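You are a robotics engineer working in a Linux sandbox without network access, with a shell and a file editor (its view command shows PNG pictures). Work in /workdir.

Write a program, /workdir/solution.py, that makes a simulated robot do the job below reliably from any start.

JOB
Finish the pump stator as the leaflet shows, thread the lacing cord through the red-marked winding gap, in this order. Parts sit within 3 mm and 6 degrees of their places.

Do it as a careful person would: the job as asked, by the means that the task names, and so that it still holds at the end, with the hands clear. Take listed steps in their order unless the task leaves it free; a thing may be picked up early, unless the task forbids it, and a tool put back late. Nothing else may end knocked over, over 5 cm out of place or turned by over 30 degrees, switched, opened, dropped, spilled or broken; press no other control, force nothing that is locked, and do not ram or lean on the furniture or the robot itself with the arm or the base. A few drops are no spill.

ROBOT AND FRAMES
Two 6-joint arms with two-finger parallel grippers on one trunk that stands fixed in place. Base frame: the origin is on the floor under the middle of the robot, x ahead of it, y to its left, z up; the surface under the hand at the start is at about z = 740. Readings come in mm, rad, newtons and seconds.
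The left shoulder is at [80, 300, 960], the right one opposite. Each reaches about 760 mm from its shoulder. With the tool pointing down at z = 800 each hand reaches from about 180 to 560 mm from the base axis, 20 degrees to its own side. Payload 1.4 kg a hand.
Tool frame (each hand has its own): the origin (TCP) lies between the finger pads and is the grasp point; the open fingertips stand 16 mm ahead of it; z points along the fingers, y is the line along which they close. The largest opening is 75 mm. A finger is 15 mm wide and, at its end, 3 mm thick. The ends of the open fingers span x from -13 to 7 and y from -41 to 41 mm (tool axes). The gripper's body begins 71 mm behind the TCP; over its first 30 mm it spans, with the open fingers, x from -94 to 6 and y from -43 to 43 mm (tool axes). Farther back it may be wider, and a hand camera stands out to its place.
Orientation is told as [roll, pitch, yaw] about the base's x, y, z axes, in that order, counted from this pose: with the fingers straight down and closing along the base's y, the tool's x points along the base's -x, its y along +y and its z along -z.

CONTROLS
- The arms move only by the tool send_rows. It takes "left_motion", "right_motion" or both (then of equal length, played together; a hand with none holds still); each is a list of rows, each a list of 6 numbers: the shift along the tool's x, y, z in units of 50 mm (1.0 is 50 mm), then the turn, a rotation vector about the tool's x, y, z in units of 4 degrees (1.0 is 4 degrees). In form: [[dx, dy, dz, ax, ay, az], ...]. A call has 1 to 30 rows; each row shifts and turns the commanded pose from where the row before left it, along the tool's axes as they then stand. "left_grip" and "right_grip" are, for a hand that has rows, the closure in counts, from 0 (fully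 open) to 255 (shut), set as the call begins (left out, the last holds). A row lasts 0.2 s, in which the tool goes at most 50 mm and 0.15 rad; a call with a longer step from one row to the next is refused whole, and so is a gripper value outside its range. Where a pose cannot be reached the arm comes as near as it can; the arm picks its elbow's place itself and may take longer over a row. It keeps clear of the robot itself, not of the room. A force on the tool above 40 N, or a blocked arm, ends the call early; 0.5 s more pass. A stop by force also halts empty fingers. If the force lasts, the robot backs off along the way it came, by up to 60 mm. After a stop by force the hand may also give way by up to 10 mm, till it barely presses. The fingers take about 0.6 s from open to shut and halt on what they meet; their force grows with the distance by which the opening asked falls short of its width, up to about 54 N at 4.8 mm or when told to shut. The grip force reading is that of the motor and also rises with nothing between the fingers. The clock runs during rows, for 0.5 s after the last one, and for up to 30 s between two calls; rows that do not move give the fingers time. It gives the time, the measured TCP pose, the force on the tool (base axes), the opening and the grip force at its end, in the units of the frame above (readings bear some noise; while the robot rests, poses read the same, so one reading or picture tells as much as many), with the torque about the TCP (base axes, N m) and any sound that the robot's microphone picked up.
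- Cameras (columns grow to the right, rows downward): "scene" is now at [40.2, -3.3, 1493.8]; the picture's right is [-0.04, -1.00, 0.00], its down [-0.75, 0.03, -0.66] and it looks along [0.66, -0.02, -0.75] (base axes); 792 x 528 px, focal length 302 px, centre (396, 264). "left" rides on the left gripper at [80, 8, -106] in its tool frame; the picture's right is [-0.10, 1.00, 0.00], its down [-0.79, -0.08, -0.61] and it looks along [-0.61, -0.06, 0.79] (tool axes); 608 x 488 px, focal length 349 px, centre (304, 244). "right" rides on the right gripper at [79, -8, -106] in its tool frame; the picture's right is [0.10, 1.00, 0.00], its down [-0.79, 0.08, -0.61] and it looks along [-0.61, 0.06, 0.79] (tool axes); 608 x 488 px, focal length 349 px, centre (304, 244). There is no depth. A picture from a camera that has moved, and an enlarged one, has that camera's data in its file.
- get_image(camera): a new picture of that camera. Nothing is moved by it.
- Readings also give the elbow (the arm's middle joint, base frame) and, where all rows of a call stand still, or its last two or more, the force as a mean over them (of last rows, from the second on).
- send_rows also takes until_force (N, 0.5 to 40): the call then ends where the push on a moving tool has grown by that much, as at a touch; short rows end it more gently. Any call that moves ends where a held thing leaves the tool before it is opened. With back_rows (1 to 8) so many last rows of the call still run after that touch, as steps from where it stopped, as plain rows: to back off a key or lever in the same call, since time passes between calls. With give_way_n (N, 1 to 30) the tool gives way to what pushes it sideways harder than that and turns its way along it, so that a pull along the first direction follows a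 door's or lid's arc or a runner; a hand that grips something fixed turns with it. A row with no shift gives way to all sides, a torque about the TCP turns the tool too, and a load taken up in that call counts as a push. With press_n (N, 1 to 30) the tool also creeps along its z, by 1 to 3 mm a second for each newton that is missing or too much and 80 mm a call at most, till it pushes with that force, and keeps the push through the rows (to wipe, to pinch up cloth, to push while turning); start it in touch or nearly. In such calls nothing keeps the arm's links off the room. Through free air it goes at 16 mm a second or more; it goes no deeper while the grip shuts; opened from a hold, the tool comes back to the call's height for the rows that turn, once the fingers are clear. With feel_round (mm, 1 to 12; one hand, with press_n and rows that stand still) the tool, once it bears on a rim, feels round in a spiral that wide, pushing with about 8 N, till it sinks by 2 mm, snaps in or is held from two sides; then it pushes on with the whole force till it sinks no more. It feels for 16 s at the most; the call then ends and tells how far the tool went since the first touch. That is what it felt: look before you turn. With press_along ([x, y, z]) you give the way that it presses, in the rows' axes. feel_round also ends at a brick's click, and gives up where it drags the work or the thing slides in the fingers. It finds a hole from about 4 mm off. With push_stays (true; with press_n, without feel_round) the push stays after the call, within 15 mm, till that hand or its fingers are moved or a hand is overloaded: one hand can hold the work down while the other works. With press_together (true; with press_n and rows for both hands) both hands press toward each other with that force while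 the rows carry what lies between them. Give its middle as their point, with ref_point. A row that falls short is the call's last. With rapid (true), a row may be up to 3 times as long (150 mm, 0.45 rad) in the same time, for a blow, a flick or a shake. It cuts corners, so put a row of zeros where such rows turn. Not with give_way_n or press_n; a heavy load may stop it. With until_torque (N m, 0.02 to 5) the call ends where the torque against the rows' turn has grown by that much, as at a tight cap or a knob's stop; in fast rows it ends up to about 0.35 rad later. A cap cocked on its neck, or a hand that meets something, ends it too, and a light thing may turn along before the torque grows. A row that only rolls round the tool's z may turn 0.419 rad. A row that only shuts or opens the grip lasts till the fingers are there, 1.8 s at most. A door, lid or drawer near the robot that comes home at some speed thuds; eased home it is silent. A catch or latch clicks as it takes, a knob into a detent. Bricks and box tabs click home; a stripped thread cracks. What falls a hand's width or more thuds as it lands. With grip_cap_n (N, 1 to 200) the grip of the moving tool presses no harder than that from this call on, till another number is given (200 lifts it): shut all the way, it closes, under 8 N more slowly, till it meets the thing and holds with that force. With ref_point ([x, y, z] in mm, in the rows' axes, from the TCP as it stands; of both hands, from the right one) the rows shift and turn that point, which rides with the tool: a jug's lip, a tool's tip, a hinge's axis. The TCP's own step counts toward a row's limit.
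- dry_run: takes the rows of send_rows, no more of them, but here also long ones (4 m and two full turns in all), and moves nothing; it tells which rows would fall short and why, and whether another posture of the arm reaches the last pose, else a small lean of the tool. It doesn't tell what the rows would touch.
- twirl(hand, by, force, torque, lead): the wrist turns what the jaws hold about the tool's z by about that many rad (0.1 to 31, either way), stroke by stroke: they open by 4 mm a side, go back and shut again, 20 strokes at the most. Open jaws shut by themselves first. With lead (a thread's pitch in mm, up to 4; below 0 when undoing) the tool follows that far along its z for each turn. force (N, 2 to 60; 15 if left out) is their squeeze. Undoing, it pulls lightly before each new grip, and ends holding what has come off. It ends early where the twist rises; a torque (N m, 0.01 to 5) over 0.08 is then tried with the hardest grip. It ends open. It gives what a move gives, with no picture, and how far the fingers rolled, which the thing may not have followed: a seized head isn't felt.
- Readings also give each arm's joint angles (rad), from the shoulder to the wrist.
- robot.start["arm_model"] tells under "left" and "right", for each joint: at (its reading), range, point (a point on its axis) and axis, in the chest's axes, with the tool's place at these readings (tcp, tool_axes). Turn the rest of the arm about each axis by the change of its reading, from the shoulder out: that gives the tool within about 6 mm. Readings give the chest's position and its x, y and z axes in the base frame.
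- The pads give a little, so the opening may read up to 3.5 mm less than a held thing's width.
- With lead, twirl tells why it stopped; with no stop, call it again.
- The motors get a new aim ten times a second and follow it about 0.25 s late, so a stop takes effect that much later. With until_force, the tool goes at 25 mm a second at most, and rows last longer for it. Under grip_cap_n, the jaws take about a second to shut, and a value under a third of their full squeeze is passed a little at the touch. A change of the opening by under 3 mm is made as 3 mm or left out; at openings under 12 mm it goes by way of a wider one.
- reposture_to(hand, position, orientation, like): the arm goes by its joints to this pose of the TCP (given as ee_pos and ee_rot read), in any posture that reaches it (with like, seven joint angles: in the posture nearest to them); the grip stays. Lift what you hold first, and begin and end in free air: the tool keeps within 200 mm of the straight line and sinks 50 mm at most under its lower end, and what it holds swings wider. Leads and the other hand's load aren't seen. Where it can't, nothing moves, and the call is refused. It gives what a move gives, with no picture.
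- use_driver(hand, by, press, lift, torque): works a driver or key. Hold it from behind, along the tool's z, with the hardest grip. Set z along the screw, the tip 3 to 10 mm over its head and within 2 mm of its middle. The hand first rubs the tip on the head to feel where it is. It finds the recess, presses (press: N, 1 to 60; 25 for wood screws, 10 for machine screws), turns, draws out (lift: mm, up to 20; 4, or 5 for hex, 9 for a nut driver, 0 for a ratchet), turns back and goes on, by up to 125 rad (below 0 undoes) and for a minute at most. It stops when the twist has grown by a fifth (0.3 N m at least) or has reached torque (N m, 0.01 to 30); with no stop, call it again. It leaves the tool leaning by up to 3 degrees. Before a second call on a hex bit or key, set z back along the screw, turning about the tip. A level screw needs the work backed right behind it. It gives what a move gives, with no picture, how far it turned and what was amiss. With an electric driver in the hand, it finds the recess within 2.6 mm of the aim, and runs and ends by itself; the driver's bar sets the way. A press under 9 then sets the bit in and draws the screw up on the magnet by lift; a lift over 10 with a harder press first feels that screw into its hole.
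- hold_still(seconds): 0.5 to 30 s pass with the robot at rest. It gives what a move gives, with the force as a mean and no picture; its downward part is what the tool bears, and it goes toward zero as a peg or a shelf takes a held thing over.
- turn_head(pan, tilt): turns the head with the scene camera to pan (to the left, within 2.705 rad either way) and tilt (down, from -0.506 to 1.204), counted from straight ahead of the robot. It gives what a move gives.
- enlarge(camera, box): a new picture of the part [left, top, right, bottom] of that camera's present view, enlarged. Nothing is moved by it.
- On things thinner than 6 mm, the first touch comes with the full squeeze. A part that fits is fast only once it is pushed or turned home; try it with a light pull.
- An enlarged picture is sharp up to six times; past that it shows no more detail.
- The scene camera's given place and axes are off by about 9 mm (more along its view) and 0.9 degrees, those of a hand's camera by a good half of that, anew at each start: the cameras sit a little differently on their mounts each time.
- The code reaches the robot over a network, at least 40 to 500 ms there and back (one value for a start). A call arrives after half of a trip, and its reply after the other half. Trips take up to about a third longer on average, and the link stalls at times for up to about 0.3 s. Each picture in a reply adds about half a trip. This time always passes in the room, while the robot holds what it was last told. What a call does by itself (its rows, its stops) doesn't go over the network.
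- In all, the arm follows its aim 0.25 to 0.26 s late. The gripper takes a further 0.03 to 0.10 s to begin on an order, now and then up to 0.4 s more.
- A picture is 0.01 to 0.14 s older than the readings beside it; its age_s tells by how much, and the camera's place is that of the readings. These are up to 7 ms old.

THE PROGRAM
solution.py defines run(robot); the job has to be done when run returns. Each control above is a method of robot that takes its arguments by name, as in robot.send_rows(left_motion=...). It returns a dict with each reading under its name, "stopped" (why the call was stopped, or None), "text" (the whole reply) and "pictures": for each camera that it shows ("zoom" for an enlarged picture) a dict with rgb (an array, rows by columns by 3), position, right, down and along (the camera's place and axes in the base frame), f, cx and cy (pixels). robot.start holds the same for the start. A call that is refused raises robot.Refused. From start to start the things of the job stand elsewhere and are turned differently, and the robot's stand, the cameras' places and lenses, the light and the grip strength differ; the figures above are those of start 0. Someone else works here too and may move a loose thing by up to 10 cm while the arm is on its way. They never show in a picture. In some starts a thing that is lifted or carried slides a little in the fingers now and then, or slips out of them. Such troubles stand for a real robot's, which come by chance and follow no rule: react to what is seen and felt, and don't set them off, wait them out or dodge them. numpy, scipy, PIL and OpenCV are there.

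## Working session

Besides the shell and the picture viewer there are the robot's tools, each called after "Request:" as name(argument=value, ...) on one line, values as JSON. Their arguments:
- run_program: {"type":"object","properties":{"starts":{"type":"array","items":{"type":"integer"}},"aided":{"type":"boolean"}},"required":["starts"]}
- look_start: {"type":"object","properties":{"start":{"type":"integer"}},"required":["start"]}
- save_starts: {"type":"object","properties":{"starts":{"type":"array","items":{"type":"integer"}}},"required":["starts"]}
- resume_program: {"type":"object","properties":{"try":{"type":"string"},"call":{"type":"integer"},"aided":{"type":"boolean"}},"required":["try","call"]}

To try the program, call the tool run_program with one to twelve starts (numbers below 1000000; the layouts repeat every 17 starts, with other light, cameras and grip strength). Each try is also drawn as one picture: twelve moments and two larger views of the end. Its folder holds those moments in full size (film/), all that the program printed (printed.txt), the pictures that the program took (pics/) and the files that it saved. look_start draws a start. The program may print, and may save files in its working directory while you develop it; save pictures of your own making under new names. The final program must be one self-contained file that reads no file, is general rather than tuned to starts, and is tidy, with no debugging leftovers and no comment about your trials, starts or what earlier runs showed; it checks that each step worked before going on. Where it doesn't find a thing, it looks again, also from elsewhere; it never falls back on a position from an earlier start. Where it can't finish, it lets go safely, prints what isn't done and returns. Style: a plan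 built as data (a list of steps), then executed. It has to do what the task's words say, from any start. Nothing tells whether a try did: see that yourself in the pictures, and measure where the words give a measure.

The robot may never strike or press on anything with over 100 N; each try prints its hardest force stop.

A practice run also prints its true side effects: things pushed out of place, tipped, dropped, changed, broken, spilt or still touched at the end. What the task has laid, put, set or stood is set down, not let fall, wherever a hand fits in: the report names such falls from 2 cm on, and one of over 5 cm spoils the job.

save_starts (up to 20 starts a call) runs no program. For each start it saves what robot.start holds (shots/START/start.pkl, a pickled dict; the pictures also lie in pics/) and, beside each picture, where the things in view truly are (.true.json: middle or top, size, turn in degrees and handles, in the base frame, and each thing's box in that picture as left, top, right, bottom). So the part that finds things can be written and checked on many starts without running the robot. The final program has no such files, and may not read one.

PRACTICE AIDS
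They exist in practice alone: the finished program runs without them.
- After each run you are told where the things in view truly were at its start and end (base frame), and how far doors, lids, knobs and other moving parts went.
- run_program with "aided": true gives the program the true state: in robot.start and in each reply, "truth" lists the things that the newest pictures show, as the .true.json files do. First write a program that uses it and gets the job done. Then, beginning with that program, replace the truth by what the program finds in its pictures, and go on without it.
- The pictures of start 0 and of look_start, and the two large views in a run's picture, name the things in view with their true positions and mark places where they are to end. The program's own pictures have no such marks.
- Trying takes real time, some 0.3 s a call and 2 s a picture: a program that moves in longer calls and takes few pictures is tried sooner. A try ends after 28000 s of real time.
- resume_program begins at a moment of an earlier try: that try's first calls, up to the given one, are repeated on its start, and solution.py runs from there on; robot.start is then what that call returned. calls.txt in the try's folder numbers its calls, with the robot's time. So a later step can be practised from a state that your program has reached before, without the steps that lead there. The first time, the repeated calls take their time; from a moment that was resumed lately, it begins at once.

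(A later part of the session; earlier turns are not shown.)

View /tmp/s.png

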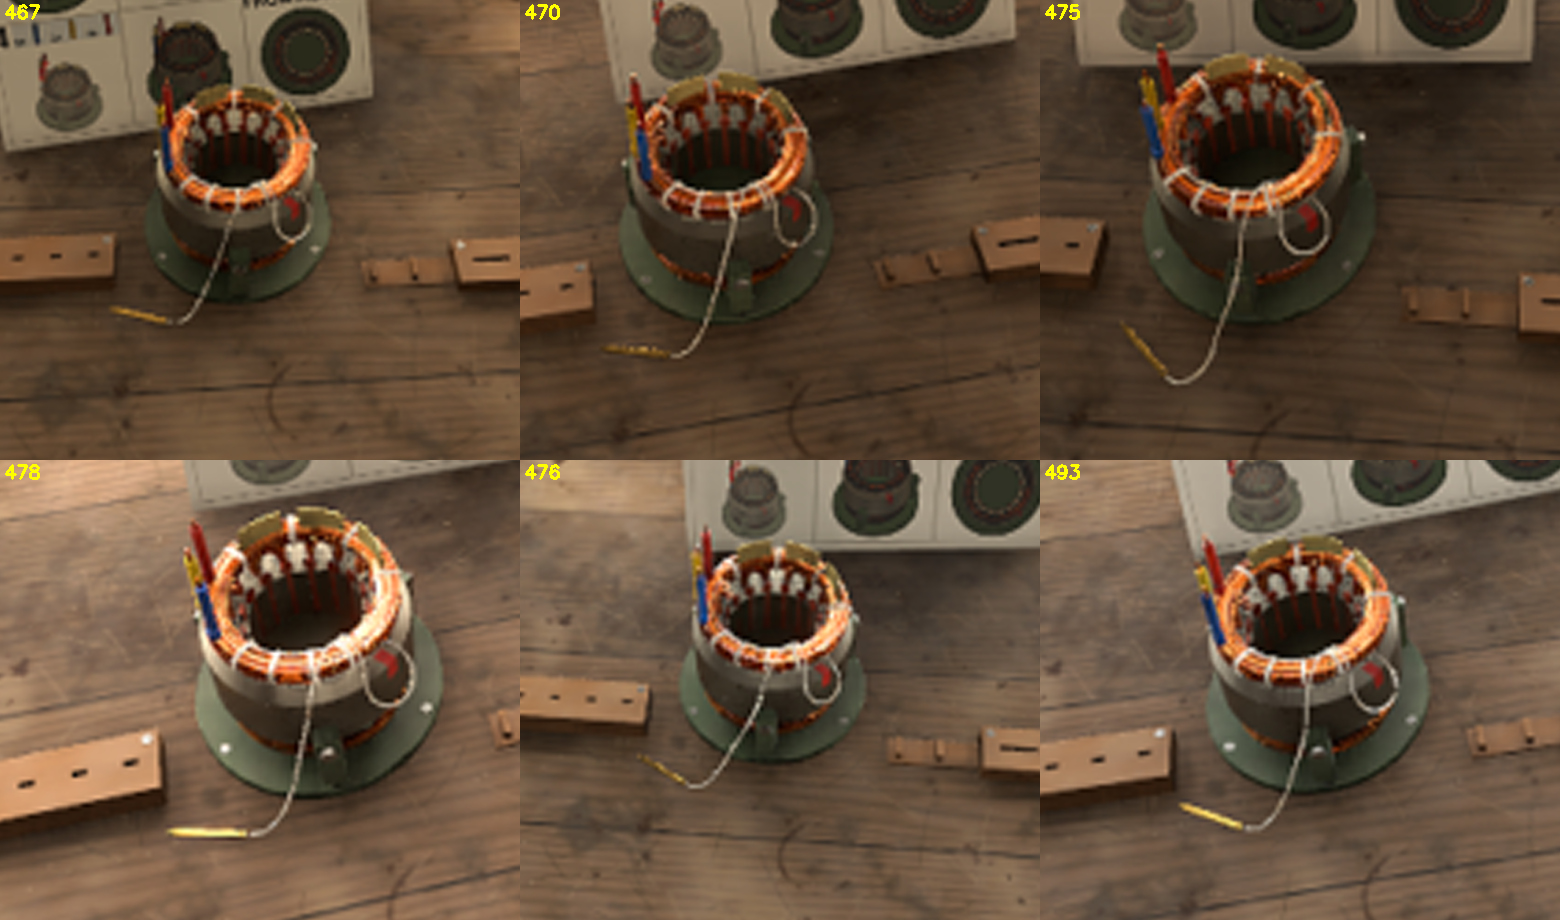

